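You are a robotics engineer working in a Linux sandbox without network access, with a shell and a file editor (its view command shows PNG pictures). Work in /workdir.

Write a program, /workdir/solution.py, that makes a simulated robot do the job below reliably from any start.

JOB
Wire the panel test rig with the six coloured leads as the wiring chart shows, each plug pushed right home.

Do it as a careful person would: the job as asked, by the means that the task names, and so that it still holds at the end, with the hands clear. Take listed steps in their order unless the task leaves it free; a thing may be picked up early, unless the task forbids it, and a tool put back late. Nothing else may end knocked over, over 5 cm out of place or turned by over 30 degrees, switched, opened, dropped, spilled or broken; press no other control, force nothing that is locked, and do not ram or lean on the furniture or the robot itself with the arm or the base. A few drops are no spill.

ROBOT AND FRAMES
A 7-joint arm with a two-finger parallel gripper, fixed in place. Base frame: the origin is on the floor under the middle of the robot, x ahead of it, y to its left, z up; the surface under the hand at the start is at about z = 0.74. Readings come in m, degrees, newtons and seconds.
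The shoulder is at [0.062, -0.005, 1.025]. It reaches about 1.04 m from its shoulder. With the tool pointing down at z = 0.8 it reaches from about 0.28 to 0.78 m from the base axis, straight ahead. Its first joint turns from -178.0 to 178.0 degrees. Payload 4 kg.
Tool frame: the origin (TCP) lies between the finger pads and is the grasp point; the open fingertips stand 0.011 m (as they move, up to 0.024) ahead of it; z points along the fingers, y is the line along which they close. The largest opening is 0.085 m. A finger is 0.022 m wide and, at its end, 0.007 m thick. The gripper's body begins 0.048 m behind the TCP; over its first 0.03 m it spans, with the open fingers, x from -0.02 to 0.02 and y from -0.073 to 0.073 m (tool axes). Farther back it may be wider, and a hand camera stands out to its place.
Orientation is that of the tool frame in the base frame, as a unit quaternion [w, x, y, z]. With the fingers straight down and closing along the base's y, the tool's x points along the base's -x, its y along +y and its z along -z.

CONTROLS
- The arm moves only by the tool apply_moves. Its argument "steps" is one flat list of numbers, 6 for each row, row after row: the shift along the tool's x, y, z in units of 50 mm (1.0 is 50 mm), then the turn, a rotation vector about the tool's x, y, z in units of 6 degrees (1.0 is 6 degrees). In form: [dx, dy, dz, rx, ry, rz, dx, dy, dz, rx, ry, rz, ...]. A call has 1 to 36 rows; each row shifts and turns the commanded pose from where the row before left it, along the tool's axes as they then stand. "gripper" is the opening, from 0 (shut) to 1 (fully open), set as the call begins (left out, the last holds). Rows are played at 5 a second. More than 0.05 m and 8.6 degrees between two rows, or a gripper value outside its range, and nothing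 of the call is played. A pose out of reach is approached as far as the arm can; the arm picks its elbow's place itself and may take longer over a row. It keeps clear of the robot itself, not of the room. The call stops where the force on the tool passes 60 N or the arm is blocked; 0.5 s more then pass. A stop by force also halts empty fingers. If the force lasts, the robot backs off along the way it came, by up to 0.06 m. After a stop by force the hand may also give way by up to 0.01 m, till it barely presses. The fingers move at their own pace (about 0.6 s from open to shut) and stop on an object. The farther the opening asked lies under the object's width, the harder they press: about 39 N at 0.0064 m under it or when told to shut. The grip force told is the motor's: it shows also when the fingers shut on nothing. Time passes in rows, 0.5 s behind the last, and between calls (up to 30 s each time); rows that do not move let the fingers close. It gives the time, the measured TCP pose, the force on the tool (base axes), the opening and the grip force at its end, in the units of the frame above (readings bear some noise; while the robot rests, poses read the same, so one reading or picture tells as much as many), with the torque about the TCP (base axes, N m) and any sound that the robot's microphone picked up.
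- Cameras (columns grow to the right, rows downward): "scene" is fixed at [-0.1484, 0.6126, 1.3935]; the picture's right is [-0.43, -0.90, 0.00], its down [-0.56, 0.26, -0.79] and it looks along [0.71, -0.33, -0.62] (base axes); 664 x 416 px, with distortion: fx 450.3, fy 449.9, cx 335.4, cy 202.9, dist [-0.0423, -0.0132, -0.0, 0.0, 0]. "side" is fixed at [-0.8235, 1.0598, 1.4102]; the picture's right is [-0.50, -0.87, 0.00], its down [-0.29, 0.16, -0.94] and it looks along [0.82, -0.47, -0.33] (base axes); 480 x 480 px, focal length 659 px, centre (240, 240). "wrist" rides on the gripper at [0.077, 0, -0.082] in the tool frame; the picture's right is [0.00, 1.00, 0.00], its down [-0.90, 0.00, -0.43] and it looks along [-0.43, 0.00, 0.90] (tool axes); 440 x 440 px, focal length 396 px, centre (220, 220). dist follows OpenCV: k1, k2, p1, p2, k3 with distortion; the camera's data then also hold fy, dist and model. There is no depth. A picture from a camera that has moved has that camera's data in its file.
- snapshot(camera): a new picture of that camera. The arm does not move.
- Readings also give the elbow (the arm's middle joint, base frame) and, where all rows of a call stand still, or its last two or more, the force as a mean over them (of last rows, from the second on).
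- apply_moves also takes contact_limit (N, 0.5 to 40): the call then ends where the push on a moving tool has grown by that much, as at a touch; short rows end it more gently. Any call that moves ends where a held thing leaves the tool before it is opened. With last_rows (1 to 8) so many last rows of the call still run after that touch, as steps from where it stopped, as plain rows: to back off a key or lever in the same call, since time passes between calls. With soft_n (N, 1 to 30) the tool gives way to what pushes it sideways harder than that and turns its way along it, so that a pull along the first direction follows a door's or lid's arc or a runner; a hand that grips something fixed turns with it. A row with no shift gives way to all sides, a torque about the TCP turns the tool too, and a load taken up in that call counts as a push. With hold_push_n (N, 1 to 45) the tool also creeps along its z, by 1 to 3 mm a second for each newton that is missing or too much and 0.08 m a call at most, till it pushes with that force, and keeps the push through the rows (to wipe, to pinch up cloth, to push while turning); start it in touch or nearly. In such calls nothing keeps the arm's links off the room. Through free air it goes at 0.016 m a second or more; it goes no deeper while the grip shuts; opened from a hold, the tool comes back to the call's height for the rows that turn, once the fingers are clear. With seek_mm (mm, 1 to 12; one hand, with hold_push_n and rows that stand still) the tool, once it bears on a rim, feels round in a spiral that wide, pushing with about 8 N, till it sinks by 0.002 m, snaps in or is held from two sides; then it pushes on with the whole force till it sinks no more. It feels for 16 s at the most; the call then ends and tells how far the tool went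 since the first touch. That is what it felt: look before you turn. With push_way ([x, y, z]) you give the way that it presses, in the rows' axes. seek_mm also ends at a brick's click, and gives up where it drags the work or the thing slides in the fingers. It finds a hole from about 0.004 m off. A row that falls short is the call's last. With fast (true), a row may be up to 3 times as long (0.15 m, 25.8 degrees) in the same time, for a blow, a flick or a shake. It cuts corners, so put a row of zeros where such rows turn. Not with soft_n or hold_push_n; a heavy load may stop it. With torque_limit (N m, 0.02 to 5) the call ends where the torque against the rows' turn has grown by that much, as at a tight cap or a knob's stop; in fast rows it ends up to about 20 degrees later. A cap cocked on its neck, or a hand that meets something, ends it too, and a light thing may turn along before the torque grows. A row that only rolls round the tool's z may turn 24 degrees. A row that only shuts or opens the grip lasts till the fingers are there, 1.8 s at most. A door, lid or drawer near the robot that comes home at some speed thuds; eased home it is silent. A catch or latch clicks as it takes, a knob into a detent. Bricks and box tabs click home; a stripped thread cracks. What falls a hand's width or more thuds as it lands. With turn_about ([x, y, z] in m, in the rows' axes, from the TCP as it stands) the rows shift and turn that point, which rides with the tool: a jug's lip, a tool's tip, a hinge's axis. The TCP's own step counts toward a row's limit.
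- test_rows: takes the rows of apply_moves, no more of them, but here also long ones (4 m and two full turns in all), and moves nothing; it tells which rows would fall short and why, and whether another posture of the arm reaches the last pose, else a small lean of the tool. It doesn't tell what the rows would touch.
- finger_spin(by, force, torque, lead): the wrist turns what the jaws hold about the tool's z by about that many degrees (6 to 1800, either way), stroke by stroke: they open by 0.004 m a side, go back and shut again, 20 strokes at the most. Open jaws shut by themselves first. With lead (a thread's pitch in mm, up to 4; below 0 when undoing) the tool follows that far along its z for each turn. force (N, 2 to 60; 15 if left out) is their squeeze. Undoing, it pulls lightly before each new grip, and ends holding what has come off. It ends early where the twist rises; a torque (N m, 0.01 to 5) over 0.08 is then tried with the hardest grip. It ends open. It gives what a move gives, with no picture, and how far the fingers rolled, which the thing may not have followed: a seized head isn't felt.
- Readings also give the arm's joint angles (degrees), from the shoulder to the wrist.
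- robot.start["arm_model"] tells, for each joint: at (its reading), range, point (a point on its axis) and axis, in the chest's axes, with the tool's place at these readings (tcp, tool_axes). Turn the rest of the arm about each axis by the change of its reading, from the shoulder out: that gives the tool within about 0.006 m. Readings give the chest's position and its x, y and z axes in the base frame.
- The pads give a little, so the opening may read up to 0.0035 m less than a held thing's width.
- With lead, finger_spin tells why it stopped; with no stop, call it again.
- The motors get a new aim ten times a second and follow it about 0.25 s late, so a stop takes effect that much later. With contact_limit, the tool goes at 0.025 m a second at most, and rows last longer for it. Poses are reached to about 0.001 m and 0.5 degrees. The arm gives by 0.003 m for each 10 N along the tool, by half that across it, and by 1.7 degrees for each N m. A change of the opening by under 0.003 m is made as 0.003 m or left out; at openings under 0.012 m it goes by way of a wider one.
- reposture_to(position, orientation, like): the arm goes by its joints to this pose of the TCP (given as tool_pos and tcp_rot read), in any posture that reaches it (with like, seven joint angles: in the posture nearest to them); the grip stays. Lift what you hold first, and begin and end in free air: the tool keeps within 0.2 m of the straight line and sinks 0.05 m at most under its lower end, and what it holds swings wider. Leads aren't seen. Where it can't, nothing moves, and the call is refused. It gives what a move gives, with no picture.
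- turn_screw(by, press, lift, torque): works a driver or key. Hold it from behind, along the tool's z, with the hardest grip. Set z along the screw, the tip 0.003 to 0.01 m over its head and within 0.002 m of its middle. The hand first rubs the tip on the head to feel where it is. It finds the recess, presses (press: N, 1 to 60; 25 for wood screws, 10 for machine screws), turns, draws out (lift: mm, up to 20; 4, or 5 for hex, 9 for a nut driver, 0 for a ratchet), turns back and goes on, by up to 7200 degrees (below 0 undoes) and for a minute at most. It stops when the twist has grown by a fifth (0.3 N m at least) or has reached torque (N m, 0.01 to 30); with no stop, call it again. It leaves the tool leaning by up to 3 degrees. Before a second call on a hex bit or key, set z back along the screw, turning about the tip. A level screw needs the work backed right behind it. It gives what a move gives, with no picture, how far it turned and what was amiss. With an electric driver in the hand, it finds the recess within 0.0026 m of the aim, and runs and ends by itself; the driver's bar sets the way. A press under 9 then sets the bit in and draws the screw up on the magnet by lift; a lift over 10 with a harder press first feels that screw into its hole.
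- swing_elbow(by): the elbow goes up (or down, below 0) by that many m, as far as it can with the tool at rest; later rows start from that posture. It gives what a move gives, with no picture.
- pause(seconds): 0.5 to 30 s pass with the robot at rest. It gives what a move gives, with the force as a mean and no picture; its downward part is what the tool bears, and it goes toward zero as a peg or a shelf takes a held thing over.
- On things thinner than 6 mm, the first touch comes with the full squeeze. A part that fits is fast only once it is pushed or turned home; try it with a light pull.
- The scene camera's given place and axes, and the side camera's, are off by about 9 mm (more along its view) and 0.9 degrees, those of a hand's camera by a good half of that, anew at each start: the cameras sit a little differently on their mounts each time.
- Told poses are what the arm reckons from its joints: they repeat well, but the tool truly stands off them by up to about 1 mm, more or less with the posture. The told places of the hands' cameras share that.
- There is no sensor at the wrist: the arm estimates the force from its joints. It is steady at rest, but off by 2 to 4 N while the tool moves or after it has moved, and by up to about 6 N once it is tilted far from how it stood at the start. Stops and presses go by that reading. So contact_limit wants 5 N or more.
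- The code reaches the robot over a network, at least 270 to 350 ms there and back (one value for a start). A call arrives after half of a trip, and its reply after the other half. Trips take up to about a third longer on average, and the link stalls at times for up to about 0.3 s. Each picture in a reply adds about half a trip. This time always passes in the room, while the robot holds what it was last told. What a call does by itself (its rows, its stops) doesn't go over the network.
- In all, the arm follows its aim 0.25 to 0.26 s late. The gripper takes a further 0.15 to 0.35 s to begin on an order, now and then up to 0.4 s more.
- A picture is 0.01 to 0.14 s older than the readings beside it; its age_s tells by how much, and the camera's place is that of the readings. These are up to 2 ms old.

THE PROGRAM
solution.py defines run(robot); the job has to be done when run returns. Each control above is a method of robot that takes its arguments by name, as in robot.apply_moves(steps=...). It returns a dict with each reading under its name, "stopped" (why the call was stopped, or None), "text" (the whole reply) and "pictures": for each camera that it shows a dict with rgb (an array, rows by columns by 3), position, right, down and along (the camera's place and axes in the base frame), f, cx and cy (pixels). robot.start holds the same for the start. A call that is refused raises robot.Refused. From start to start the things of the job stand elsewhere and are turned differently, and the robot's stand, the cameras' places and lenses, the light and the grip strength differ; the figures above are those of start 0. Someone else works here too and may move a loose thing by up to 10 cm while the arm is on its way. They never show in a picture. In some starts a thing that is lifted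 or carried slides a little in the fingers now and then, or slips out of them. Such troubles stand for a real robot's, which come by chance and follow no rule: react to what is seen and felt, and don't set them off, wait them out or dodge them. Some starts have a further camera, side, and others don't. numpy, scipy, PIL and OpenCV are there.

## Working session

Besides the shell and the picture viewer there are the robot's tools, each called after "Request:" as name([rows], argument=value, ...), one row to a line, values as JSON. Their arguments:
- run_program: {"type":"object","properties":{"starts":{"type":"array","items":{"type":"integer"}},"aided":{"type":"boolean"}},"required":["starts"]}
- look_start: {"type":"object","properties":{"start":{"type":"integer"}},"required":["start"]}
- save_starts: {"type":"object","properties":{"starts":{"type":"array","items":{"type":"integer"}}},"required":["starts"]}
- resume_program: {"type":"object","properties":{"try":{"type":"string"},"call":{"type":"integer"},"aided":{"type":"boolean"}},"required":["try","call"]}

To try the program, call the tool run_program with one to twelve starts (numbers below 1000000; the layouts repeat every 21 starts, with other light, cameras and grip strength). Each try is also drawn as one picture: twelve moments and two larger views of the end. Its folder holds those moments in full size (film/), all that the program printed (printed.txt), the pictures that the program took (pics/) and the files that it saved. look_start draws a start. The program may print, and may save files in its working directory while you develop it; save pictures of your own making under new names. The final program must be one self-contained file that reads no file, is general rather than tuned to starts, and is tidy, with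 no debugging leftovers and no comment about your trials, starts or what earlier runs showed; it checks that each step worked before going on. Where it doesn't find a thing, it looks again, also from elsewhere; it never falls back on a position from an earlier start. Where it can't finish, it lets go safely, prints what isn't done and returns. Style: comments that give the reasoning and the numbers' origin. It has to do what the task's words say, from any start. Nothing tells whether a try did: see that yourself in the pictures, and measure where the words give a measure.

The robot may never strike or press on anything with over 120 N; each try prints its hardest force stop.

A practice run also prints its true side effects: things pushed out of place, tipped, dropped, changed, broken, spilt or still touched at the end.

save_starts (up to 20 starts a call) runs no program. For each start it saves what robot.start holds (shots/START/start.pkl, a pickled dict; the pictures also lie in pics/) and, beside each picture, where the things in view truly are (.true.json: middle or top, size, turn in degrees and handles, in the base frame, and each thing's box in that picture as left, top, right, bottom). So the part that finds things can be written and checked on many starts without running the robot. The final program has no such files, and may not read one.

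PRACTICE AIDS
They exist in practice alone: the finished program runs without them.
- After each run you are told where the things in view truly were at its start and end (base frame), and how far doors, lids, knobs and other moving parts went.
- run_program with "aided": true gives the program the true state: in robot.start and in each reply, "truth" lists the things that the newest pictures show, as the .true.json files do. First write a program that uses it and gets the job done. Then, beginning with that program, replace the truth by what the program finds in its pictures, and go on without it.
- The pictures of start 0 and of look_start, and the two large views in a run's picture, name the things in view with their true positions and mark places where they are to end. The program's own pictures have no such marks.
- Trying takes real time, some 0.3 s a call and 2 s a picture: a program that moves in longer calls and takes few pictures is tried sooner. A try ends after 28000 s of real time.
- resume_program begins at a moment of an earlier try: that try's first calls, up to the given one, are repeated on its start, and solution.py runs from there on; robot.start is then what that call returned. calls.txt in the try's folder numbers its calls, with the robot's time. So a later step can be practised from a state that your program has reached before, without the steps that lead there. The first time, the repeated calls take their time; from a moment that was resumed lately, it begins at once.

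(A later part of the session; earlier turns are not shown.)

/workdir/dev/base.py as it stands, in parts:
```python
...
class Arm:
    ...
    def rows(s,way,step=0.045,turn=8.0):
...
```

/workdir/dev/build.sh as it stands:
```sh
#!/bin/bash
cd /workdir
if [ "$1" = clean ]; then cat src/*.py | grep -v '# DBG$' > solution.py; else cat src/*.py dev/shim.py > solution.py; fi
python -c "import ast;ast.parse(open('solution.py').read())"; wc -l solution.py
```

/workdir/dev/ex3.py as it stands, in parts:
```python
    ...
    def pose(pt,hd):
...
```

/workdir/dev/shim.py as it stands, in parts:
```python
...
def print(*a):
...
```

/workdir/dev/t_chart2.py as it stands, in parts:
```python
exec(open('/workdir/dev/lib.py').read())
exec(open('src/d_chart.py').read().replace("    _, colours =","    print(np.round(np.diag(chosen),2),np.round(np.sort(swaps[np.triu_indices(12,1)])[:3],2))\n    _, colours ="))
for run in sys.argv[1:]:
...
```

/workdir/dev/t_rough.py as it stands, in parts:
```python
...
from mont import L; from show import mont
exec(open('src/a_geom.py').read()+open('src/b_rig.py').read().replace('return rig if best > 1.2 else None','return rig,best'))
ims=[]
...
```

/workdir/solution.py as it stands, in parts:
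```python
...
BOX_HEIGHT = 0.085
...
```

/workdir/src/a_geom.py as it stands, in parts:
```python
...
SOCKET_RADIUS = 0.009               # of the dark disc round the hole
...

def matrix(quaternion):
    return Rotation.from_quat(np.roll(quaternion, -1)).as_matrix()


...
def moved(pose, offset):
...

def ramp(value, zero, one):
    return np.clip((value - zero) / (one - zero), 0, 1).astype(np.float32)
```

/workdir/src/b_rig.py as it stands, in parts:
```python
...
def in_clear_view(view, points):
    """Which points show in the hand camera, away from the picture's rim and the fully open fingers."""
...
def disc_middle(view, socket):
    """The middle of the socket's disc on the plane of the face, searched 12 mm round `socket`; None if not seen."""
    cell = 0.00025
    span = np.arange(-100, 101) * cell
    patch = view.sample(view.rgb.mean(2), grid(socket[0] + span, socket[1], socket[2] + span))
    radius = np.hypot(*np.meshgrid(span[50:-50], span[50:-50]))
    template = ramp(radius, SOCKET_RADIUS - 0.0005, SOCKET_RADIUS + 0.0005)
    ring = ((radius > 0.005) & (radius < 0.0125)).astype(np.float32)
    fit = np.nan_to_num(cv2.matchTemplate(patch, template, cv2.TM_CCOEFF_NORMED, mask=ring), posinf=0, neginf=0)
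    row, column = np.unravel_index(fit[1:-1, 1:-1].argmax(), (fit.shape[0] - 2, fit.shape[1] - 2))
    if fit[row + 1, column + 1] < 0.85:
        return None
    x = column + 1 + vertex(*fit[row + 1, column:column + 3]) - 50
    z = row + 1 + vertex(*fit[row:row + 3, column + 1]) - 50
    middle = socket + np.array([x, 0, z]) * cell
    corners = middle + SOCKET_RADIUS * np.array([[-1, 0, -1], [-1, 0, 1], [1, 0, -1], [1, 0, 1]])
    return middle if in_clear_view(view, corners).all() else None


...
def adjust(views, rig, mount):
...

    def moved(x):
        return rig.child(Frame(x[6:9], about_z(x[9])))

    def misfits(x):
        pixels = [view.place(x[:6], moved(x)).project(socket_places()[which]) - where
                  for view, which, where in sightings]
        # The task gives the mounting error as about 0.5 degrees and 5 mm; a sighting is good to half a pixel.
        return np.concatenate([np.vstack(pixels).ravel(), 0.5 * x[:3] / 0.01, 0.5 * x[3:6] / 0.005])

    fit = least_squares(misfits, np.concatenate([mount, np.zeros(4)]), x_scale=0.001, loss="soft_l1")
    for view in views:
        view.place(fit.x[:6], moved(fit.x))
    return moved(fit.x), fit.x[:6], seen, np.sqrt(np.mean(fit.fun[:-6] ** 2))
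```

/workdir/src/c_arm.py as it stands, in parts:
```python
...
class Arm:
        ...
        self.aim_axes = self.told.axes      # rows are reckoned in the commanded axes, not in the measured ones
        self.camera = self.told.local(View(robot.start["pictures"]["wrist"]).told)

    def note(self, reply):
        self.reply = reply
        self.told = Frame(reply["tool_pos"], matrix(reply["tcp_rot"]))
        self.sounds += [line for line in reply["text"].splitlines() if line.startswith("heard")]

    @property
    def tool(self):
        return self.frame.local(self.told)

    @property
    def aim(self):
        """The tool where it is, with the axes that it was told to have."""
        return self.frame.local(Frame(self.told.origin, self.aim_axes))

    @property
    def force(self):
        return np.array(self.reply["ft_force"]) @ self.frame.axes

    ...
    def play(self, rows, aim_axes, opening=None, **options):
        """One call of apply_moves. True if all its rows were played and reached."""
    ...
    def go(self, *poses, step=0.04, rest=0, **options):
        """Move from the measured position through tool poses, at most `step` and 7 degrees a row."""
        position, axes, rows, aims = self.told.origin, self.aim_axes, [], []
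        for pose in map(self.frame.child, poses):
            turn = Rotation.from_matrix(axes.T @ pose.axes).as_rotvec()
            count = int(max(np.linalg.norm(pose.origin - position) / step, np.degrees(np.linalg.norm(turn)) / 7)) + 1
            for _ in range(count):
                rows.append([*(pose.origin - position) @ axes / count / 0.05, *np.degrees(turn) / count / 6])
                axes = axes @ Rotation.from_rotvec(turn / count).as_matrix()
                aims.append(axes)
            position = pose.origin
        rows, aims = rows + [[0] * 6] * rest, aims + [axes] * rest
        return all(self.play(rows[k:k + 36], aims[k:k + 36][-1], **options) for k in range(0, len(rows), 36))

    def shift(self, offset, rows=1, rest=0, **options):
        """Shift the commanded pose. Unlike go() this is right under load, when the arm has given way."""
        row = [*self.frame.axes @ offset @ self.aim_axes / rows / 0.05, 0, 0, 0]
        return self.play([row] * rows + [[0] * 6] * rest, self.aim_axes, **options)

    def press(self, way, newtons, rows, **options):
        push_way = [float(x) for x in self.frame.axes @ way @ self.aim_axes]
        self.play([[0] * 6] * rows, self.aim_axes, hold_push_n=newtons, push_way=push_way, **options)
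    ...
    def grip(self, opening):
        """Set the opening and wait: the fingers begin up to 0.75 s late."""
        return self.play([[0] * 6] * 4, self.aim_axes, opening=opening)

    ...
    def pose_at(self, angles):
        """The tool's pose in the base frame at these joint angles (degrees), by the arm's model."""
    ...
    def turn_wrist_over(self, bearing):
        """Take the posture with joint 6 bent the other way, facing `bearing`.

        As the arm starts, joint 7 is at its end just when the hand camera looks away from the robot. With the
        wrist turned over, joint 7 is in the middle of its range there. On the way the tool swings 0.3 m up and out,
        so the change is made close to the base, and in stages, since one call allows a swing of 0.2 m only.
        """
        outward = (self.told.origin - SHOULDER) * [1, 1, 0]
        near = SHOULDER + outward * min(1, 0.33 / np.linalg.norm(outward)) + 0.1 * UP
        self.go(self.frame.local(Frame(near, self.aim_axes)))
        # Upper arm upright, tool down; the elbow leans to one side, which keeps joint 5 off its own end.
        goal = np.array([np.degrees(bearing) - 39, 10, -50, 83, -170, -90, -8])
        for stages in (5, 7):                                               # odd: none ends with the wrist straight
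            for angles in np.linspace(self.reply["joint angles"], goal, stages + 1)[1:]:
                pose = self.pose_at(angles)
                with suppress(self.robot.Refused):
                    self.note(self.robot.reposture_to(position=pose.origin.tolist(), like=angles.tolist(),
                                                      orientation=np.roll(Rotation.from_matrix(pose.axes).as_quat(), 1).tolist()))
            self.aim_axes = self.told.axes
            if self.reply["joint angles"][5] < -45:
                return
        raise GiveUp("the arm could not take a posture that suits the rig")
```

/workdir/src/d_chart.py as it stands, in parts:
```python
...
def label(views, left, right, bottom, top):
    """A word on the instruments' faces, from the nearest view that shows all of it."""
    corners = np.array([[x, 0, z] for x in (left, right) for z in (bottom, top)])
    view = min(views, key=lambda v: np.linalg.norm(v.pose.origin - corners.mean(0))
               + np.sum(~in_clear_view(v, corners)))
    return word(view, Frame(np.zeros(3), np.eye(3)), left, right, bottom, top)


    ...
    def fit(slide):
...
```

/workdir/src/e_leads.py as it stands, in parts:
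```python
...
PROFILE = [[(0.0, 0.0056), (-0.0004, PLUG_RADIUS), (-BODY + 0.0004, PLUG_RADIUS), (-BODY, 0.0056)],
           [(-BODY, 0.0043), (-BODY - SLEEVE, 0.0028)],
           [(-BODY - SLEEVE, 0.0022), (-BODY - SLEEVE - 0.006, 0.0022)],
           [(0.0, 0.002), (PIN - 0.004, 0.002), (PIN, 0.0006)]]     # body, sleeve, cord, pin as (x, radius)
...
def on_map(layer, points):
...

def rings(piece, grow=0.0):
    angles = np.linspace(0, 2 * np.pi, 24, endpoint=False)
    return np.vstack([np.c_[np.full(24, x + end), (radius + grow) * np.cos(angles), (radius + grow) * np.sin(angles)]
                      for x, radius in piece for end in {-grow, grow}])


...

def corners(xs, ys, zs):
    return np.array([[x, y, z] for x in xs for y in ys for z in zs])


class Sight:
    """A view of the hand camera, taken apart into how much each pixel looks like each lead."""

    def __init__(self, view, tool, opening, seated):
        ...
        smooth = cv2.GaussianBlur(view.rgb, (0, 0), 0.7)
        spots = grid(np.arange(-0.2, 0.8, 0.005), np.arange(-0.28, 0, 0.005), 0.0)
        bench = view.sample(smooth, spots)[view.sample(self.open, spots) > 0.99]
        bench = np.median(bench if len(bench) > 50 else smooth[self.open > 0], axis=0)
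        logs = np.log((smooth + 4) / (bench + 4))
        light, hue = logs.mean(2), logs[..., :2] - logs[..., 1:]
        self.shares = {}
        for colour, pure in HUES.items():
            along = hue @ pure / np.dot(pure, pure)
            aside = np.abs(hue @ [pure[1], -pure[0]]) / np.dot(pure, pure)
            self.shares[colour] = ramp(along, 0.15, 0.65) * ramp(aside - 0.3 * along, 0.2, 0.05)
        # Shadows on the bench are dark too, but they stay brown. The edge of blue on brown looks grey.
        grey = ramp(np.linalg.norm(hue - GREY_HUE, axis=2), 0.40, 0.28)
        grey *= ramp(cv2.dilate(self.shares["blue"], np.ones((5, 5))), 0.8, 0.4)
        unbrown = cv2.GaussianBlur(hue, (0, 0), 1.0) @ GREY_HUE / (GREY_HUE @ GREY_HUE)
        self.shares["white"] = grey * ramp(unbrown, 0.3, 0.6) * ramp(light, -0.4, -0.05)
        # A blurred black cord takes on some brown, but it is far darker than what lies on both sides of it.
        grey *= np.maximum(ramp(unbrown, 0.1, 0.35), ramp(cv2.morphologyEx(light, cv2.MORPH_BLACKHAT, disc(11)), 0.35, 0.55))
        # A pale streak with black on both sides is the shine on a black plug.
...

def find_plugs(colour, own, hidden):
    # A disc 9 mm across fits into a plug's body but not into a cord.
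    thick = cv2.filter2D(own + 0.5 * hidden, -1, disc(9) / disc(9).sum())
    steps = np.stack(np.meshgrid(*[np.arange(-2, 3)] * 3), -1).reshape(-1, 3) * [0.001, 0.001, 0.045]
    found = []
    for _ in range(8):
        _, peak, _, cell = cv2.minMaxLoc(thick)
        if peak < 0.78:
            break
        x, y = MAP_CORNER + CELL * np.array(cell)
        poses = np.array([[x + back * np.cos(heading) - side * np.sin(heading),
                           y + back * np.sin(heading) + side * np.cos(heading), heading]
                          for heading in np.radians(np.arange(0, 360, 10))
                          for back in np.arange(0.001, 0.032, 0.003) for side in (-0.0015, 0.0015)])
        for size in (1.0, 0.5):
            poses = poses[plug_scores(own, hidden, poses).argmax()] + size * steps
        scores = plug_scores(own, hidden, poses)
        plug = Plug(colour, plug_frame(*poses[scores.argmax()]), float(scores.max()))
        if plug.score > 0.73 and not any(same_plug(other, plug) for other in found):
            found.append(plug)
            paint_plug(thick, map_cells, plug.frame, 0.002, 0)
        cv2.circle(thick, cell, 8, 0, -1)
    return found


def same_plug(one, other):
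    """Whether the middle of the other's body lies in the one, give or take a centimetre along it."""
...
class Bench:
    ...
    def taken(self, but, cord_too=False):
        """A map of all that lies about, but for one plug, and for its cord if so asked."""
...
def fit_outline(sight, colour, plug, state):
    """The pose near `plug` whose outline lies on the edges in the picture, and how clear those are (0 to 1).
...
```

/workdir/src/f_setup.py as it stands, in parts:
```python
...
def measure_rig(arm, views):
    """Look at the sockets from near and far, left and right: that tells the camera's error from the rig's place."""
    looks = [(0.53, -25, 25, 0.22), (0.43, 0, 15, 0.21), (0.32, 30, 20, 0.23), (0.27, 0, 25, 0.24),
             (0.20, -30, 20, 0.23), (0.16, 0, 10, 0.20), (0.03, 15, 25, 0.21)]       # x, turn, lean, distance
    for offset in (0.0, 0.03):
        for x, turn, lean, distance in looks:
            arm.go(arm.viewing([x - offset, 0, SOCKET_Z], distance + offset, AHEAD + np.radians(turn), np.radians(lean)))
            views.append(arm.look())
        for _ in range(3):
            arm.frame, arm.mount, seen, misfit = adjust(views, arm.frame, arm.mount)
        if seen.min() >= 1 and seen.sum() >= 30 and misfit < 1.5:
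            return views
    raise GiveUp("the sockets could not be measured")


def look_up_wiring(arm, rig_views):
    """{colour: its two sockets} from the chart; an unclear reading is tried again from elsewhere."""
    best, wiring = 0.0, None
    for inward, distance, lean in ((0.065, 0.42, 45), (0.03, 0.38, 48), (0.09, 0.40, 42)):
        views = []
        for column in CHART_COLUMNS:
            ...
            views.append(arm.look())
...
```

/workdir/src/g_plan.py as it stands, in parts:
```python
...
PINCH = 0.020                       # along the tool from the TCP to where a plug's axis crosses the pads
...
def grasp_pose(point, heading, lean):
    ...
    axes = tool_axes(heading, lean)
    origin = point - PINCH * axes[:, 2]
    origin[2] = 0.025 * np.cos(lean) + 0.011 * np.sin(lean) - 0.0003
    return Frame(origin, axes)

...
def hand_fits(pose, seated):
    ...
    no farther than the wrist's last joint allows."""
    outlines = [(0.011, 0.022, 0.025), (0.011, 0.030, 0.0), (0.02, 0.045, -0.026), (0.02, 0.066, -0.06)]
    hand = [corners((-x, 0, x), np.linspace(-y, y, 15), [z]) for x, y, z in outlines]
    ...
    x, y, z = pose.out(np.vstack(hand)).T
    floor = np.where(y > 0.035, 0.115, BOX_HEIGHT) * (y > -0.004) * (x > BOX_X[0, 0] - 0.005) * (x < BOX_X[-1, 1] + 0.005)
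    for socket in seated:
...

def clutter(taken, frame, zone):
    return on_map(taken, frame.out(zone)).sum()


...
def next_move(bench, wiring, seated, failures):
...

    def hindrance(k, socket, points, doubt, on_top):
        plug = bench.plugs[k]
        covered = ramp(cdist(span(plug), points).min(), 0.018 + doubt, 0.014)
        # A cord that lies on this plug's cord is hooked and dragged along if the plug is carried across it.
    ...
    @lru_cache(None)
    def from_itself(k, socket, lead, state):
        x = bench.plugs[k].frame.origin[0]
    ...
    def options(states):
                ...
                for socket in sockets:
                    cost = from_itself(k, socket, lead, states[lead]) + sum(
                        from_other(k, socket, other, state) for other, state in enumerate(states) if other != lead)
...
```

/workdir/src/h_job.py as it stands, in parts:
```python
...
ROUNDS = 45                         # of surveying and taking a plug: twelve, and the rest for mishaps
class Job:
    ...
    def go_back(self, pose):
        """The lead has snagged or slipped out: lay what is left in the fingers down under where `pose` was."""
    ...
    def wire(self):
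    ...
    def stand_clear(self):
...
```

```bash
cd /workdir && cat src/h_job.py
```

```text
# ---------------------------------------------------------------------------------------- the job

CARRY_Z = 0.070                     # of a carried plug's axis: the fingertips clear the seated plugs and their cords
SNAG = 9                            # newtons: the force reading is off by up to 4, and about 12 pull a plug out
HOME = 0.001                        # a gap between plug and face that is within the error of measuring it
ROUNDS = 45                         # of surveying and taking a plug: twelve, and the rest for mishaps


class Job:
    def __init__(self, arm, wiring):
        self.arm, self.wiring = arm, wiring
        self.sights = []            # of the last survey
        self.bench = None           # as they showed it
        self.seated = set()
        self.mirages = []           # what looked like a plug from afar and wasn't one from near
        self.tried = []             # plugs as they lay when the hand went for them
        self.pinches = []           # and the spots on their cords, each with its plug

    def sight(self):
        return Sight(self.arm.look(), self.arm.tool, self.arm.width, self.seated)

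    def colour_of(self, socket):
        return next(colour for colour, sockets in self.wiring.items() if socket in sockets)

    def failures(self, plug):
        return sum(same_plug(other, plug) for other in self.tried)

    def stretch(self, pose):
        """From the shoulder to the wrist, which lies 0.31 m behind the TCP; at 0.73 m the elbow is straight."""
        return np.linalg.norm(self.arm.frame.out(pose.out([0, 0, -0.31])) - SHOULDER)

    def lean_for(self, least, *frames):
        """The least lean with which the arm reaches down to these places: leaning brings the wrist nearer."""
        for lean in np.radians(np.arange(least, 28, 2.5)):
            if all(self.stretch(moved(pinch_pose(frame, lean), 0.065 * UP)) < 0.71 for frame in frames):
                break
        return lean

    def rise(self, height):
        """Draw the opened fingers straight up, past the cords."""
        tool = self.arm.tool
        if tool.origin[2] < height - 0.003:
            self.arm.go(Frame([*tool.origin[:2], height], self.arm.aim.axes), step=0.02)

    # ---- looking

    def loose_plugs(self, sights):
        """For each colour as many plugs as it has open sockets, the clearest first."""
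        plugs = []
        for colour, sockets in self.wiring.items():
            missing, found = len(set(sockets) - self.seated), []
            seen = [plug for sight in sights for plug in sight.plugs(colour)] if missing else []
            for plug in sorted(seen, key=lambda plug: -plug.score):
                if len(found) < missing and not any(same_plug(other, plug) for other in found + self.mirages):
                    found.append(plug)
            plugs += found
        return plugs

    def survey(self):
        """Look over the bench so that each spot shows from two or three sides; farther afield if a plug is missing."""
        arm, sights = self.arm, self.sights
        sights.clear()
        self.rise(0.12)
        rounds = [[(x, -0.10, 0.39, 0, 14 * (k % 2)) for k, x in enumerate(np.linspace(-0.05, 0.63, 6))],
                  [(x, -0.06, 0.27, 20 * (-1) ** k, 20) for k, x in enumerate(np.linspace(0.0, 0.6, 5))],
                  [(x, -0.22, 0.42, turn, 0) for x, turn in ((-0.15, 25), (0.15, 0), (0.43, 0), (0.70, -25))]]
        for looks in rounds:                                                # x, y, distance, turn, lean
            for x, y, distance, turn, lean in looks if arm.tool.origin[0] < SOCKET_X.mean() else looks[::-1]:
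                arm.go(arm.viewing([x, y, 0], distance, AHEAD + np.radians(turn), np.radians(lean)), opening=FULL_OPENING)
                sights.append(self.sight())
            plugs = self.loose_plugs(sights)
            if len(plugs) + len(self.seated) == len(SOCKET_X) and min(plug.score for plug in plugs) > 0.8:
                break
        self.bench = Bench(sights, plugs)
        # A plug that still doesn't show lies under a cord, or hangs on one.
        for colour, sockets in self.wiring.items():
            ends = [plug for plug in plugs if plug.colour == colour]
            ends += [Plug(colour, seat(socket), 1.0) for socket in self.seated & set(sockets)]
            guess = self.bench.far_end(ends[0]) if len(ends) == 1 else None
            if guess is not None:
                self.bench.plugs.append(guess)

    def look_closely(self, plug, pose):
        """Go to a pose over a plug. Returns the sight, and the plug as it shows there or None if it doesn't."""
        self.arm.go(pose, opening=NARROW, rest=1)
        sight = self.sight()
        near = [other for other in sight.plugs(plug.colour) if same_plug(plug, other)]
        if not near:
            return sight, None
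        best = max(near, key=lambda other: other.score)
        fitted, clarity = fit_outline(sight, plug.colour, best.frame, "lying")
        print("close", round(best.score, 2), round(clarity, 2), np.round(plug.frame.into(fitted.origin) * 1e3, 1), round(np.degrees(wrap(heading_of(fitted) - heading_of(plug.frame))), 1))  # DBG
        return sight, best._replace(frame=plug_frame(*fitted.origin[:2], heading_of(fitted)))

    # ---- taking a plug

    def move(self, plug, socket):
        """One attempt at bringing a loose plug into a socket, or at least into a better place."""
        lean = self.lean_for(15, plug.frame, moved(seat(socket), -GRIP_BACK * WAY_IN))
        if plug.score > UNSEEN:
            # Over a plug that is turned far round, the hand stays turned as far as it can be.
            turn = np.clip(wrap(heading_of(plug.frame) - AHEAD), -np.radians(100), np.radians(100))
            above = moved(grasp_pose(plug.frame.out([-GRIP_BACK, 0, 0]), AHEAD + turn, lean), 0.07 * UP)
            sight, seen = self.look_closely(plug, above)
            if seen is None:
                print("not there")  # DBG
                self.mirages.append(plug)
                return
            self.bench = Bench(self.sights + [sight], [seen if other is plug else other for other in self.bench.plugs])
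            plug = seen
        self.mirages.clear()
        # A plug that lies free is taken by its body, any other by its cord; every third time it is the other way round.
        failures = self.failures(plug)
        self.tried.append(plug)
        free = clutter(self.bench.taken(plug), plug.frame, GRIP_ZONE) <= BARE
        fits = plug.score > UNSEEN and hand_fits(grip_pose(plug, lean), self.seated)
        print("clutter", round(clutter(self.bench.taken(plug), plug.frame, GRIP_ZONE)), fits, failures)  # DBG
        spot = None if fits and free != (failures % 3 == 2) else self.spot_on_cord(plug)
        if spot is not None:
            self.dig_out(plug, *spot)
        elif fits:
            gripped = self.take(plug, lean)
            if gripped is not None:
                self.plug_in(plug, gripped, socket)

    def take(self, seen, lean):
        """Grip a plug where it lies and return its frame in the tool's; None if that didn't work."""
        # A last look with the fingertips just above it: it may have been moved meanwhile.
        arm = self.arm
        _, plug = self.look_closely(seen, moved(grip_pose(seen, lean), 0.018 * UP))
        if plug is None or not hand_fits(grip_pose(plug, lean), self.seated):
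            print("lost on the way down")  # DBG
            return None
        pose = grip_pose(plug, lean)
        arm.go(moved(pose, 0.014 * UP), pose, step=0.008, rest=1)
        if np.linalg.norm(arm.tool.origin - pose.origin) > 0.005:           # a finger stands on something
            print("not reached", arm.tool.origin - pose.origin)  # DBG
            return None
        arm.grip(0.0)
        if not 0.0105 < arm.width < 0.0132:                                 # more: a cord is pinched with it
            print("bad width", arm.width)  # DBG
            arm.grip(NARROW)
            return None
        tool = arm.tool                                                     # the pads have centred it and turned it
        return Frame(tool.into(plug.frame.origin) * [1, 0, 1], tool.axes.T @ about_z(tool_heading(tool)))

    def spot_on_cord(self, plug):
        """Where to pinch a plug's cord, and how far behind the plug's front that is; None if the hand fits nowhere."""
        cord, taken, spots = self.bench.follow_cord(plug), self.bench.taken(plug, cord_too=True), []
        in_vain = np.reshape([spot.origin for other, spot in self.pinches if same_plug(other, plug)], (-1, 3))
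        for k in range(4, min(len(cord) - 2, 50)):
            spot = along(cord, k)
            if hand_fits(pinch_pose(spot, self.lean_for(7.5, spot)), self.seated):
                # In square millimetres of clutter. The nearer to the plug, the better it is steered; a stretch
                # that was tried in vain counts as much as two cords across it.
                cost = clutter(taken, spot, PINCH_ZONE) + 0.7 * k
                cost += 250 * ramp(np.linalg.norm(in_vain - spot.origin, axis=1), 0.035, 0.015).sum()
                spots.append((cost, spot, 0.004 * k + SLEEVE + BODY))
        print("spots", len(cord), len(spots), round(min([spot[0] for spot in spots], default=-1)))  # DBG
        return min(spots, key=lambda spot: spot[0])[1:] if spots else None

    def dig_out(self, plug, spot, length):
        """Pinch a plug's cord, draw the plug out by it and lay it down in a bare place."""
        arm, lean = self.arm, self.lean_for(7.5, spot)
        print("dig out", plug.colour, "length", round(length * 1e3), np.round(spot.origin[:2] * 1e3), round(np.degrees(heading_of(spot))))  # DBG
        self.pinches.append((plug, spot))
        self.rise(0.085)
        arm.go(moved(pinch_pose(spot, lean), 0.06 * UP), opening=NARROW, rest=1)
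        sight = self.sight()
        shown, asides = sight.flat(sight.shares[plug.colour] * sight.open, 0.003), np.arange(-10, 11)
        fits = [on_map(shown, spot.out(patch(range(-12, 13, 2), aside + np.arange(-2, 3)))).mean() for aside in asides]
        if max(fits) < 0.3:
            print("cord not there")  # DBG
            return
        pose = moved(pinch_pose(spot, lean), asides[np.argmax(fits)] * 1e-3 * spot.axes[:, 1])
        arm.go(pose, step=0.012, rest=1)
        arm.grip(0.0)
        print("cord width", arm.width)  # DBG
        if 0.0015 < arm.width < 0.0052:                                     # more: two cords
            hang = min(length + PIN + 0.03, 0.16)                           # back and up till the plug hangs free
            way = [moved(pose, hang * (up * UP - back * spot.axes[:, 0])) for back, up in ((0.3, 0.25), (0.5, 1.0))]
            arm.go(moved(pose, 0.006 * UP))                                 # leaving the bench would feel like a snag
            self.set_down(plug, length, hang, way, backward=np.cos(tool_heading(pose) - heading_of(spot)) < 0)
        else:
            arm.grip(NARROW)

    def set_down(self, plug, length, height, way, backward=False):
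        """Carry a lead, held `length` behind the front of its plug, along `way` and on to a bare place.

        If the hand holds it `backward`, the wrist can turn it only so far as to point the plug sideways.
        """
        arm, start = self.arm, self.arm.aim
        anchors = [seat(socket).out([-BODY - SLEEVE, 0, 0]) for socket in set(self.wiring[plug.colour]) & self.seated]
        slack = CORD + SLEEVE + BODY - length - 0.07                        # 7 cm go into the bends at its ends

        def within_slack(pose):
            for anchor in anchors:
                away = pose.out([0, 0, PINCH]) - anchor
                pose = moved(pose, -away * max(0.0, 1 - slack / np.linalg.norm(away)))
            return pose

        place = bare_place(self.bench, plug, length, (-75, 75) if backward else range(-45, 46, 15), anchors, slack)
        print("set down", np.round(place.origin[:2] * 1e3), round(np.degrees(heading_of(place))))  # DBG
        down = grasp_pose(place.origin, heading_of(place) + np.pi * backward, self.lean_for(7.5, place))
        # Coming down backward lays a hanging plug straight.
        over = moved(down, 0.35 * height * place.axes[:, 0] * (length > BODY) + height * UP)
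        if arm.go(*map(within_slack, (*way, over)), contact_limit=SNAG):
            self.sight()  # DBG
            arm.go(moved(down, 0.003 * UP), step=0.012)
            arm.grip(NARROW)
        else:
            self.go_back(start)

    def go_back(self, pose):
        """The lead has snagged or slipped out: lay what is left in the fingers down under where `pose` was."""
        arm = self.arm
        print("go back", arm.width)  # DBG
        if arm.width > 0.001:
            spot = pose.out([0, 0, PINCH])
            pose = moved(pose, (PLUG_RADIUS + 0.004 - spot[2]) * UP + min(0.0, -0.08 - spot[1]) * WAY_IN)
            arm.go(Frame([*pose.origin[:2], max(pose.origin[2], arm.tool.origin[2])], pose.axes), pose, step=0.015)
        arm.grip(NARROW)

    # ---- plugging in

    def check_grip(self, colour, gripped, socket, pose):
        """How the plug sits in the fingers, seen at `pose`; None if it cannot be plugged in like that."""
        arm, fits = self.arm, []
        for aside in (0.0, 0.02, -0.02):                                    # something of its colour may lie behind it
            arm.go(moved(pose, [aside, 0, 0]), step=0.02, rest=1)
            if arm.width < 0.009:
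                return None
            _INFO.update(stage="carried", socket=socket, held=(gripped.origin, gripped.axes))  # DBG
            plug, clarity = fit_outline(self.sight(), colour, arm.tool.child(gripped), "held")
            fits.append((clarity, arm.tool.local(plug)))
            print("held", round(clarity, 2), np.round(gripped.into(fits[-1][1].origin) * 1e3, 1), round(np.degrees(Rotation.from_matrix(gripped.axes.T @ fits[-1][1].axes).as_rotvec()[1]), 1), round(fits[-1][1].into([-0.011, 0, 0.025])[0] * 1e3, 1))  # DBG
            if clarity > 0.65:
                break
        clarity, held = max(fits, key=lambda fit: fit[0])
        home = holding(held, seat(socket))
        # The pads must have half of the body, and their front corner must stay off the face.
        good = (clarity > 0.4 and -0.019 < held.into([-0.011, 0, 0.025])[0] < -0.003 and home.axes[2, 2] < -0.8
                and hand_fits(home, self.seated) and self.stretch(home) < 0.72)
        return held if good else None

    def plug_in(self, plug, gripped, socket):
        """Carry the gripped plug to its socket and push it in. If that fails it is laid down again."""
        arm, start, lay = self.arm, self.arm.aim, self.arm.tool.child(gripped)
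        # The pin is drawn back from under any seated plug before it is lifted. 125 mm before the face, the
        # camera sees the plug against the bench and not against the pale face.
        lifted = moved(lay, min(0.0, -0.065 - lay.origin[1]) * WAY_IN)
        way = [holding(gripped, frame) for frame in (
            moved(lifted, 0.012 * UP), moved(lifted, (CARRY_Z - PLUG_RADIUS) * UP),
            moved(seat(socket), -0.125 * WAY_IN + (CARRY_Z - SOCKET_Z) * UP))]
        if not arm.go(*way, contact_limit=SNAG):
            self.go_back(start)
            return
        for _ in range(2):
            held = self.check_grip(plug.colour, gripped, socket, way[-1])
            if held is None:
                break
            if self.enter(held, socket):
                self.push()
                self.seated.add(socket)
                self.secure(socket)
                return
        if arm.width > 0.009:
            self.set_down(plug, GRIP_BACK, CARRY_Z, way[-1:])
        else:
            arm.grip(NARROW)

    def enter(self, held, socket):
        """Put the pin into the hole. If it doesn't go in, the plug is drawn back and up."""
        arm, tip = self.arm, held.out([PIN, 0, 0])
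        before = moved(seat(socket), -(PIN + 0.006) * WAY_IN)
        above = moved(holding(held, before), (CARRY_Z - SOCKET_Z) * UP)
        # Down from above, so that the pin passes under no cord. Then the joints' sticking is made up for.
        if arm.go(above, holding(held, before), step=0.015, rest=1):
            arm.go(moved(arm.aim, before.out([PIN, 0, 0]) - arm.tool.out(tip)), rest=1)
            # The hole catches a pin that is 2 mm off and lets it half in with hardly any force; else it is felt for.
            for options in ({}, {"seek_mm": 6}):
                arm.press(WAY_IN, 8, 10, **options)
                print("depth", np.round(arm.tool.child(held).origin * 1e3, 1))  # DBG
                if arm.width > 0.009 and arm.tool.out(tip)[1] > 0.004:
                    return True
                _INFO.update(stage="missed"); arm.look()  # DBG
            arm.shift(-0.015 * WAY_IN)
        arm.go(above, step=0.015)
        return False

    def push(self):
        """Push harder and harder till the plug snaps home, ease off so that the arm doesn't spring on, and let go.

        The arm sags aside as it pushes, which would jam the pin in its hole, so it is told to give way sideways.
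        A straight plug goes home with about 15 N; from 25 N on it slides between the pads.
        """
        arm = self.arm
        arm.heard("snap")
        for newtons in (16, 20, 25):
            arm.press(WAY_IN, newtons, 10, soft_n=1.5)
            if arm.heard("snap"):
                print("snap", newtons)  # DBG
                arm.press(WAY_IN, 18, 5, soft_n=1.5)                        # the snap comes just short of the stop
                break
        arm.press(WAY_IN, 3, 5, soft_n=1.5)
        arm.grip(NARROW)

    def over_seat(self, socket, back):
        """The tool pose with the pads round the axis of a socket, `back` from the face."""
        spot = moved(seat(socket), -back * WAY_IN)
        return moved(grasp_pose(spot.origin, AHEAD, self.lean_for(15, spot)), (SOCKET_Z - PLUG_RADIUS) * UP)

    def gap(self, socket):
        """How far the plug in a socket stands out, seen from above it; None if no plug shows there."""
        self.rise(0.1)
        self.arm.go(moved(self.over_seat(socket, GRIP_BACK), 0.04 * UP), opening=NARROW, rest=1)
        _INFO.update(stage="seat", socket=socket)  # DBG
        plug, clarity = fit_outline(self.sight(), self.colour_of(socket), seat(socket), "seated")
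        print("gap", socket, round(-plug.origin[1] * 1e3, 2), round(clarity, 2))  # DBG
        return -plug.origin[1] if clarity > 0.45 else None

    def secure(self, socket):
        """See to it that the plug in a socket is right home, or else strike it off. True if that needed no touch."""
        arm = self.arm
        for attempt in range(3):
            gap = self.gap(socket)
            if gap is not None and gap < HOME * (1 + attempt):
                return attempt == 0
            if attempt < 2:
                # With the pads shut on the tapered sleeve, behind the body's shoulder, the plug cannot slide.
                pose = moved(self.over_seat(socket, (gap or 0.0) + BODY + 0.014), -0.005 * UP)
                arm.go(moved(pose, 0.04 * UP), pose, step=0.012, rest=1)
                arm.grip(0.0)
                print("shove width", arm.width)  # DBG
                if arm.width < 0.001:
                    arm.grip(NARROW)
                    self.seated.remove(socket)
                    return False
                self.push()
        if gap is not None:                                                 # something is in its way: begin anew
            print("unplug")  # DBG
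            arm.go(self.over_seat(socket, gap + GRIP_BACK), step=0.012, rest=1)
            arm.grip(0.0)
            arm.shift(-0.03 * WAY_IN, rows=6)
            self.seated.remove(socket)
            self.set_down(Plug(self.colour_of(socket), seat(socket), 1.0), GRIP_BACK, CARRY_Z,
                          [moved(arm.aim, -0.04 * WAY_IN + (CARRY_Z - SOCKET_Z) * UP)])
        return False

    def wire(self):
        inspections = 0
        for round_ in range(ROUNDS):
            full = len(self.seated) == len(SOCKET_X)
            if self.arm.heard("pop") or full:                               # a plug pops as it leaves its socket
                print("inspect")  # DBG
                inspections += full
                untouched = all([self.secure(socket) for socket in sorted(self.seated)])
                if (untouched or inspections > 1) and len(self.seated) == len(SOCKET_X):
                    break
                continue
            _INFO.clear(); _INFO.update(stage="survey", seated=sorted(self.seated), round=round_)  # DBG
            self.survey()
            print("found", len(self.bench.plugs), "of", 12 - len(self.seated), [round(p.score, 2) for p in self.bench.plugs if p.score < 0.9])  # DBG
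            if self.bench.plugs:
                plug, socket = next_move(self.bench, self.wiring, self.seated, list(map(self.failures, self.bench.plugs)))
                print("=== take", plug.colour, np.round(plug.frame.origin[:2] * 1e3), round(np.degrees(heading_of(plug.frame))), "->", socket)  # DBG
                _INFO.update(stage="pick", colour=plug.colour)  # DBG
                self.move(plug, socket)
            elif self.mirages:
                self.mirages.clear()
            else:
                break

    def stand_clear(self):
        self.rise(0.12)
        self.arm.go(self.arm.viewing([SOCKET_X.mean(), -0.1, 0], 0.42, AHEAD, 0), opening=FULL_OPENING)
        self.sight(); print("SEATED", len(self.seated))  # DBG


def run(robot):
    arm = Arm(robot)
    try:
        job = Job(arm, look_up_wiring(arm, measure_rig(arm, find_rig(arm))))
    except (GiveUp, robot.Refused) as trouble:
        print(f"Not done: no lead is plugged in, because {trouble}.")
        return
    try:
        job.wire()
    except robot.Refused as trouble:
        print(f"A move was refused: {trouble}")
        job.go_back(arm.aim)
    job.stand_clear()
    for socket in sorted(set(range(len(SOCKET_X))) - job.seated):
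        print(f"Not done: socket {socket + 1} from the left lacks its {job.colour_of(socket)} plug.")
```

```bash
cd /workdir && cp -r src /tmp/src_020 && python - <<'E'
import re
def sub(f,a,b,n=1):
    s=open(f).read(); assert s.count(a)>=1,(f,a); 
    if n==1: assert s.count(a)==1,(f,a,s.count(a))
    open(f,'w').write(s.replace(a,b))
# arm: unused things
sub('src/c_arm.py','''    @property
    def force(self):
        return np.array(self.reply["ft_force"]) @ self.frame.axes

''','')
sub('src/c_arm.py','def shift(self, offset, rows=1, rest=0, **options):','def shift(self, offset, rows=1):')
sub('src/c_arm.py','''        return self.play([row] * rows + [[0] * 6] * rest, self.aim_axes, **options)

    def press(self, way, newtons, rows, **options):
''','''        self.play([row] * rows, self.aim_axes)

    def press(self, way, newtons, rows, **options):
        """Creep along `way` till the tool pushes with so many newtons, and hold that for the rest of the rows."""
''')
sub('src/c_arm.py','''        return self.play([[0] * 6] * 4, self.aim_axes, opening=opening)''','''        self.play([[0] * 6] * 4, self.aim_axes, opening=opening)''')
sub('src/c_arm.py','''                pose = self.pose_at(angles)
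                with suppress(self.robot.Refused):
                    self.note(self.robot.reposture_to(position=pose.origin.tolist(), like=angles.tolist(),
                                                      orientation=np.roll(Rotation.from_matrix(pose.axes).as_quat(), 1).tolist()))
''','''                pose = self.pose_at(angles)
                with suppress(self.robot.Refused):                          # the next stage may still be reached
                    self.note(self.robot.reposture_to(position=pose.origin.tolist(), orientation=quaternion(pose.axes),
                                                      like=angles.tolist()))
''')
sub('src/a_geom.py','''def matrix(quaternion):
    return Rotation.from_quat(np.roll(quaternion, -1)).as_matrix()
''','''def matrix(wxyz):
    return Rotation.from_quat(np.roll(wxyz, -1)).as_matrix()


def quaternion(axes):
    return np.roll(Rotation.from_matrix(axes).as_quat(), 1).tolist()
''')
# helpers that shadowed others
sub('src/e_leads.py','''def corners(xs, ys, zs):
    return np.array([[x, y, z] for x in xs for y in ys for z in zs])


''','')
sub('src/a_geom.py','''def ramp(value, zero, one):
''','''def corners(xs, ys, zs):
    return np.array([[x, y, z] for x in xs for y in ys for z in zs])


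def ramp(value, zero, one):
    """0 where the value is at `zero`, 1 where it is at `one`, and level beyond them."""
''')
sub('src/b_rig.py','''    corners = middle + SOCKET_RADIUS * np.array([[-1, 0, -1], [-1, 0, 1], [1, 0, -1], [1, 0, 1]])
    return middle if in_clear_view(view, corners).all() else None''','''    return middle if in_clear_view(view, middle + SOCKET_RADIUS * corners((-1, 1), [0], (-1, 1))).all() else None''')
sub('src/d_chart.py','''    corners = np.array([[x, 0, z] for x in (left, right) for z in (bottom, top)])
    view = min(views, key=lambda v: np.linalg.norm(v.pose.origin - corners.mean(0))
               + np.sum(~in_clear_view(v, corners)))''','''    window = corners((left, right), [0], (bottom, top))
    view = min(views, key=lambda v: np.linalg.norm(v.pose.origin - window.mean(0)) + np.sum(~in_clear_view(v, window)))''')
s=open('src/b_rig.py').read()
s=s.replace('def moved(x):','def rig_at(x):').replace('moved(x))','rig_at(x))').replace('moved(fit.x)','rig_at(fit.x)')
open('src/b_rig.py','w').write(s)
sub('src/e_leads.py','''            along = hue @ pure / np.dot(pure, pure)
''','''            toward = hue @ pure / np.dot(pure, pure)
''')
sub('src/e_leads.py','ramp(along, 0.15, 0.65) * ramp(aside - 0.3 * along, 0.2, 0.05)','ramp(toward, 0.15, 0.65) * ramp(aside - 0.3 * toward, 0.2, 0.05)')
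# job
sub('src/h_job.py','''        fitted, clarity = fit_outline(sight, plug.colour, best.frame, "lying")
        print("close", round(best.score, 2), round(clarity, 2), np.round''','''        fitted, _ = fit_outline(sight, plug.colour, best.frame, "lying")
        print("close", round(best.score, 2), round(_, 2), np.round''')
sub('src/h_job.py','''    def wire(self):
        inspections = 0
        for round_ in range(ROUNDS):''','''    def wire(self):
        """Plug in one plug after another. When all are in, or one is heard to come out, look at each of them again."""
        inspections = 0
        for _ in range(ROUNDS):''')
sub('src/h_job.py','round=round_','round=_')
sub('src/h_job.py','''    try:
        job.wire()
    except robot.Refused as trouble:
        print(f"A move was refused: {trouble}")
        job.go_back(arm.aim)
    job.stand_clear()
''','''    try:
        job.wire()
    except robot.Refused as trouble:
        print(f"A move was refused: {trouble}")
        with suppress(robot.Refused):
            job.go_back(arm.aim)
    with suppress(robot.Refused):
        job.stand_clear()
''')
E
dev/build.sh clean; python -m pyflakes solution.py 2>&1 | head; awk '{ if (length($0)>125) print FILENAME": "NR": "length($0) }' solution.py; grep -n "print(\|_INFO\|DBG" solution.py; cat dev/shim.py
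python - <<'E'
import ast,collections
src=open('/workdir/solution.py').read()
t=ast.parse(src)
names=collections.Counter()
for n in ast.walk(t):
    if isinstance(n,ast.Name) and isinstance(n.ctx,ast.Load): names[n.id]+=1
    if isinstance(n,ast.Attribute) and isinstance(n.ctx,ast.Load): names[n.attr]+=1
for n in ast.walk(t):
    if isinstance(n,(ast.FunctionDef,ast.ClassDef)) and not names[n.name]: print('unused def',n.name)
    if isinstance(n,ast.Name) and isinstance(n.ctx,ast.Store) and not names[n.id]: print('unused var',n.id,n.lineno)
    if isinstance(n,ast.Attribute) and isinstance(n.ctx,ast.Store) and not names[n.attr]: print('unused attr',n.attr)
    if isinstance(n,(ast.Import,ast.ImportFrom)):
        for a in n.names:
            if not names[(a.asname or a.name)]: print('unused import',a.name)
    if isinstance(n,ast.FunctionDef):
        loads={m.id for m in ast.walk(n) if isinstance(m,ast.Name) and isinstance(m.ctx,ast.Load)}
        for a in n.args.args:
            if a.arg not in loads and a.arg!='self': print('unused arg',n.name,a.arg)
        for m in ast.walk(n):
            if isinstance(m,ast.Name) and isinstance(m.ctx,ast.Store) and m.id not in loads and m.id!='_': print('unused local',n.name,m.id)
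E
```

```text
1397 solution.py
python3.13: No module named pyflakes
solution.py: 705: 127
solution.py: 928: 128
1386:        print(f"Not done: no lead is plugged in, because {trouble}.")
1391:        print(f"A move was refused: {trouble}")
1397:        print(f"Not done: socket {socket + 1} from the left lacks its {job.colour_of(socket)} plug.")

# ==== DEV SHIM ====
import pickle as _pk, time as _tm, sys as _sys, traceback as _tb
_LOG=[]
_TF=open('trace.txt','w'); _LF=open('log.pkl','wb'); _print0=print
def print(*a):
    t=' '.join(map(str,a)); _TF.write(t+'\n'); _TF.flush()
    if t.startswith(('SEATED','Not done','A move')): _print0(t)
def _fr(f): return (f.origin.copy(),f.axes.copy())
_look0=Arm.look
def _look(self):
    pic=self.robot.snapshot(camera="wrist")
    st=[f.name for f in _tb.extract_stack()[-4:-1]]
    _LOG.append(0); _pk.dump(dict(pic=pic['pictures']['wrist'],truth=pic.get('truth'),frame=_fr(self.frame),mount=self.mount.copy(),told=_fr(self.told),width=self.width,stack=st,t=self.reply['time_s'],info=dict(_INFO)),_LF); _LF.flush()
    return View(pic["pictures"]["wrist"]).place(self.mount, self.frame)
_INFO={}
Arm.look=_look
_note0=Arm.note
def _note(self,reply):
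    _note0(self,reply)
    ex=[l for l in reply['text'].split('\n') if l.split(':')[0] not in ('time_s','tool_pos','tcp_rot','ft_force','width','finger_force','joint angles','elbow','chest position','chest axes','mean force','ft_torque',"joints allow a turn about the tool's z of")]
    st=[f.name for f in _tb.extract_stack()[-5:-1]]
    print('   [%6.1f #%d] %s p%s F%s w%.1f q%s %s'%(reply['time_s'],len(_LOG),'/'.join(s for s in st if s not in('play','<genexpr>')),np.round(self.tool.origin*1e3,1),np.round(self.force,1),reply['width']*1e3,[int(a) for a in reply['joint angles']],ex or ''))
Arm.note=_note
_run0=run
def run(robot):
    np.set_printoptions(suppress=True,precision=4,linewidth=200)
    t=_tm.time()
    try: _run0(robot)
    finally:
        import resource; _print0('rss %d MB'%(resource.getrusage(0).ru_maxrss/1024))
unused def run
unused def __init__
unused def __init__
unused def __init__
unused def __init__
unused def __init__
unused arg from_itself lead
unused def __init__
unused var _ 634
unused var _ 475
unused var _ 656
unused var _ 833
unused var _ 1024
unused var _ 1271
unused var _ 1359
unused var _ 326
unused var _ 635
unused var _ 635
unused var _ 932
unused var _ 1119
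unused var _ 1155
unused var _ 181
unused var _ 254
unused var _ 254
unused var _ 253
unused var _ 253
```

```bash
cd /workdir && wc -l solution.py && diff -r /tmp/src_020 src | head -150; sed -n '705p;928p' solution.py
```

```text
1397 solution.py
diff -r /tmp/src_020/a_geom.py src/a_geom.py
52,53c52,57
< def matrix(quaternion):
<     return Rotation.from_quat(np.roll(quaternion, -1)).as_matrix()
---
> def matrix(wxyz):
>     return Rotation.from_quat(np.roll(wxyz, -1)).as_matrix()
> 
> 
> def quaternion(axes):
>     return np.roll(Rotation.from_matrix(axes).as_quat(), 1).tolist()
125a130,133
> def corners(xs, ys, zs):
>     return np.array([[x, y, z] for x in xs for y in ys for z in zs])
> 
> 
126a135
>     """0 where the value is at `zero`, 1 where it is at `one`, and level beyond them."""
diff -r /tmp/src_020/b_rig.py src/b_rig.py
95,96c95
<     corners = middle + SOCKET_RADIUS * np.array([[-1, 0, -1], [-1, 0, 1], [1, 0, -1], [1, 0, 1]])
<     return middle if in_clear_view(view, corners).all() else None
---
>     return middle if in_clear_view(view, middle + SOCKET_RADIUS * corners((-1, 1), [0], (-1, 1))).all() else None
121c120
<     def moved(x):
---
>     def rig_at(x):
125c124
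<         pixels = [view.place(x[:6], moved(x)).project(socket_places()[which]) - where
---
>         pixels = [view.place(x[:6], rig_at(x)).project(socket_places()[which]) - where
132,133c131,132
<         view.place(fit.x[:6], moved(fit.x))
<     return moved(fit.x), fit.x[:6], seen, np.sqrt(np.mean(fit.fun[:-6] ** 2))
---
>         view.place(fit.x[:6], rig_at(fit.x))
>     return rig_at(fit.x), fit.x[:6], seen, np.sqrt(np.mean(fit.fun[:-6] ** 2))
diff -r /tmp/src_020/c_arm.py src/c_arm.py
34,37d33
<     def force(self):
<         return np.array(self.reply["ft_force"]) @ self.frame.axes
< 
<     @property
66c62
<     def shift(self, offset, rows=1, rest=0, **options):
---
>     def shift(self, offset, rows=1):
69c65
<         return self.play([row] * rows + [[0] * 6] * rest, self.aim_axes, **options)
---
>         self.play([row] * rows, self.aim_axes)
71a68
>         """Creep along `way` till the tool pushes with so many newtons, and hold that for the rest of the rows."""
84c81
<         return self.play([[0] * 6] * 4, self.aim_axes, opening=opening)
---
>         self.play([[0] * 6] * 4, self.aim_axes, opening=opening)
118,120c115,117
<                 with suppress(self.robot.Refused):
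<                     self.note(self.robot.reposture_to(position=pose.origin.tolist(), like=angles.tolist(),
<                                                       orientation=np.roll(Rotation.from_matrix(pose.axes).as_quat(), 1).tolist()))
---
>                 with suppress(self.robot.Refused):                          # the next stage may still be reached
>                     self.note(self.robot.reposture_to(position=pose.origin.tolist(), orientation=quaternion(pose.axes),
>                                                       like=angles.tolist()))
diff -r /tmp/src_020/d_chart.py src/d_chart.py
32,34c32,33
<     corners = np.array([[x, 0, z] for x in (left, right) for z in (bottom, top)])
<     view = min(views, key=lambda v: np.linalg.norm(v.pose.origin - corners.mean(0))
<                + np.sum(~in_clear_view(v, corners)))
---
>     window = corners((left, right), [0], (bottom, top))
>     view = min(views, key=lambda v: np.linalg.norm(v.pose.origin - window.mean(0)) + np.sum(~in_clear_view(v, window)))
diff -r /tmp/src_020/e_leads.py src/e_leads.py
75,78d74
< def corners(xs, ys, zs):
<     return np.array([[x, y, z] for x in xs for y in ys for z in zs])
< 
< 
105c101
<             along = hue @ pure / np.dot(pure, pure)
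---
>             toward = hue @ pure / np.dot(pure, pure)
107c103
<             self.shares[colour] = ramp(along, 0.15, 0.65) * ramp(aside - 0.3 * along, 0.2, 0.05)
---
>             self.shares[colour] = ramp(toward, 0.15, 0.65) * ramp(aside - 0.3 * toward, 0.2, 0.05)
diff -r /tmp/src_020/h_job.py src/h_job.py
91,92c91,92
<         fitted, clarity = fit_outline(sight, plug.colour, best.frame, "lying")
<         print("close", round(best.score, 2), round(clarity, 2), np.round(plug.frame.into(fitted.origin) * 1e3, 1), round(np.degrees(wrap(heading_of(fitted) - heading_of(plug.frame))), 1))  # DBG
---
>         fitted, _ = fit_outline(sight, plug.colour, best.frame, "lying")
>         print("close", round(best.score, 2), round(_, 2), np.round(plug.frame.into(fitted.origin) * 1e3, 1), round(np.degrees(wrap(heading_of(fitted) - heading_of(plug.frame))), 1))  # DBG
350a351
>         """Plug in one plug after another. When all are in, or one is heard to come out, look at each of them again."""
352c353
<         for round_ in range(ROUNDS):
---
>         for _ in range(ROUNDS):
361c362
<             _INFO.clear(); _INFO.update(stage="survey", seated=sorted(self.seated), round=round_)  # DBG
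---
>             _INFO.clear(); _INFO.update(stage="survey", seated=sorted(self.seated), round=_)  # DBG
391,392c392,395
<         job.go_back(arm.aim)
<     job.stand_clear()
---
>         with suppress(robot.Refused):
>             job.go_back(arm.aim)
>     with suppress(robot.Refused):
>         job.stand_clear()
            fits = on_map(ridge, path[-1] + ways[:, None] * np.arange(0.002, 0.013, 0.002)[:, None]).mean(1) - 0.5 * turns ** 2
    ends = anchors + [other.frame.origin for other in bench.plugs if other.colour == plug.colour and not same_plug(other, plug)]
```

```bash
cd /workdir && python - <<'E'
def sub(f,a,b):
    s=open(f).read(); assert s.count(a)==1,(f,a,s.count(a))
    open(f,'w').write(s.replace(a,b))
sub('dev/shim.py','np.round(self.force,1)','np.round(np.array(reply["ft_force"])@self.frame.axes,1)')
sub('src/g_plan.py','def from_itself(k, socket, lead, state):','def from_itself(k, socket, state):')
sub('src/g_plan.py','from_itself(k, socket, lead, states[lead])','from_itself(k, socket, states[lead])')
sub('src/g_plan.py','''    ends = anchors + [other.frame.origin for other in bench.plugs if other.colour == plug.colour and not same_plug(other, plug)]
''','''    ends = anchors + [other.frame.origin for other in bench.plugs
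                      if other.colour == plug.colour and not same_plug(other, plug)]
''')
sub('src/e_leads.py','''            fits = on_map(ridge, path[-1] + ways[:, None] * np.arange(0.002, 0.013, 0.002)[:, None]).mean(1) - 0.5 * turns ** 2
''','''            ahead = path[-1] + ways[:, None] * np.arange(0.002, 0.013, 0.002)[:, None]
            fits = on_map(ridge, ahead).mean(1) - 0.5 * turns ** 2          # at a crossing, straight on is likelier
''')
sub('src/g_plan.py','''    origin = point - PINCH * axes[:, 2]
    origin[2]''','''    origin = point - PINCH * axes[:, 2]
    # Shut, the fingertips stand 25 mm ahead of the TCP, and their corners lie 11 mm to either side.
    origin[2]''')
sub('src/g_plan.py','''    outlines = [(0.011, 0.022, 0.025)''','''    # Cross-sections of the hand as (half x, half y, z) in the tool's frame, from the task's figures and the pictures.
    outlines = [(0.011, 0.022, 0.025)''')
sub('src/g_plan.py','''    floor = np.where(y > 0.035, 0.115, BOX_HEIGHT)''','''    # Farther back over the instruments, 3 cm more are kept free.
    floor = np.where(y > 0.035, 0.115, BOX_HEIGHT)''')
sub('src/g_plan.py','''def clutter(taken, frame, zone):
''','''def clutter(taken, frame, zone):
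    """How many square millimetres of a zone round `frame` are taken."""
''')
sub('src/g_plan.py','''    def hindrance(k, socket, points, doubt, on_top):
''','''    def hindrance(k, socket, points, doubt, on_top):
        """What a cord at `points` costs the move, with digging a plug out as 1. The fingers need 15 mm a side."""
''')
sub('src/c_arm.py','''        position, axes, rows, aims = self.told.origin, self.aim_axes, [], []
''','''        # Rows count in 50 mm and 6 degrees, and a call takes 36 of them. `rest` rows at the end let the arm settle.
        position, axes, rows, aims = self.told.origin, self.aim_axes, [], []
''')
sub('src/h_job.py','''        if not 0.0105 < arm.width < 0.0132:                                 # more: a cord is pinched with it
''','''        if not 0.0105 < arm.width < 0.0132:                                 # it is 11.8 mm thick; more: a cord is caught
''')
sub('src/h_job.py','''        if 0.0015 < arm.width < 0.0052:                                     # more: two cords
''','''        if 0.0015 < arm.width < 0.0052:                                     # 4.4 mm less the pads' give; more: two cords
''')
sub('src/h_job.py','''ROUNDS = 45 ''','''HELD = 0.009                        # the least opening that a plug's body leaves, with the pads' give
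ROUNDS = 45 ''')
s=open('src/h_job.py').read()
print(s.count('arm.width < 0.009'), s.count('arm.width > 0.009'))
s=s.replace('arm.width < 0.009','arm.width < HELD').replace('arm.width > 0.009','arm.width > HELD')
open('src/h_job.py','w').write(s)
sub('src/f_setup.py','''        if seen.min() >= 1 and seen.sum() >= 30 and misfit < 1.5:
''','''        if seen.min() >= 1 and seen.sum() >= 30 and misfit < 1.5:           # 1.5 pixels are 0.8 mm from this near
''')
sub('src/f_setup.py','''    best, wiring = 0.0, None
''','''    # The margin is a difference of correlations: 0 if two cells could as well be swapped.
    best, wiring = 0.0, None
''')
sub('src/e_leads.py','''def find_plugs(colour, own, hidden):
''','''def find_plugs(colour, own, hidden):
    """The plugs in a map of one colour: at each thick spot, the pattern is tried in every heading."""
''')
sub('src/e_leads.py','''def rings(piece, grow=0.0):
''','''def rings(piece, grow=0.0):
    """Points round a piece of PROFILE, made larger all over by `grow`."""
''')
sub('src/h_job.py','''class Job:
    def __init__''','''class Job:
    """The wiring itself. All poses are in the rig's frame."""

    def __init__''')
E
dev/build.sh clean; awk '{ if (length($0)>125) print FILENAME": "NR": "length($0) }' solution.py; grep -n "print(\|_INFO\|DBG\|open(" solution.py; grep -n -i "trial\|earlier\|run \| start" solution.py | grep "#\|\"\"\""; python -c "import solution; print('imports')"; md5sum solution.py
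```

```text
1 2
1411 solution.py
1400:        print(f"Not done: no lead is plugged in, because {trouble}.")
1405:        print(f"A move was refused: {trouble}")
1411:        print(f"Not done: socket {socket + 1} from the left lacks its {job.colour_of(socket)} plug.")
imports
1ca08975ff0a5a1e13ecfffe5f731b15  solution.py
```

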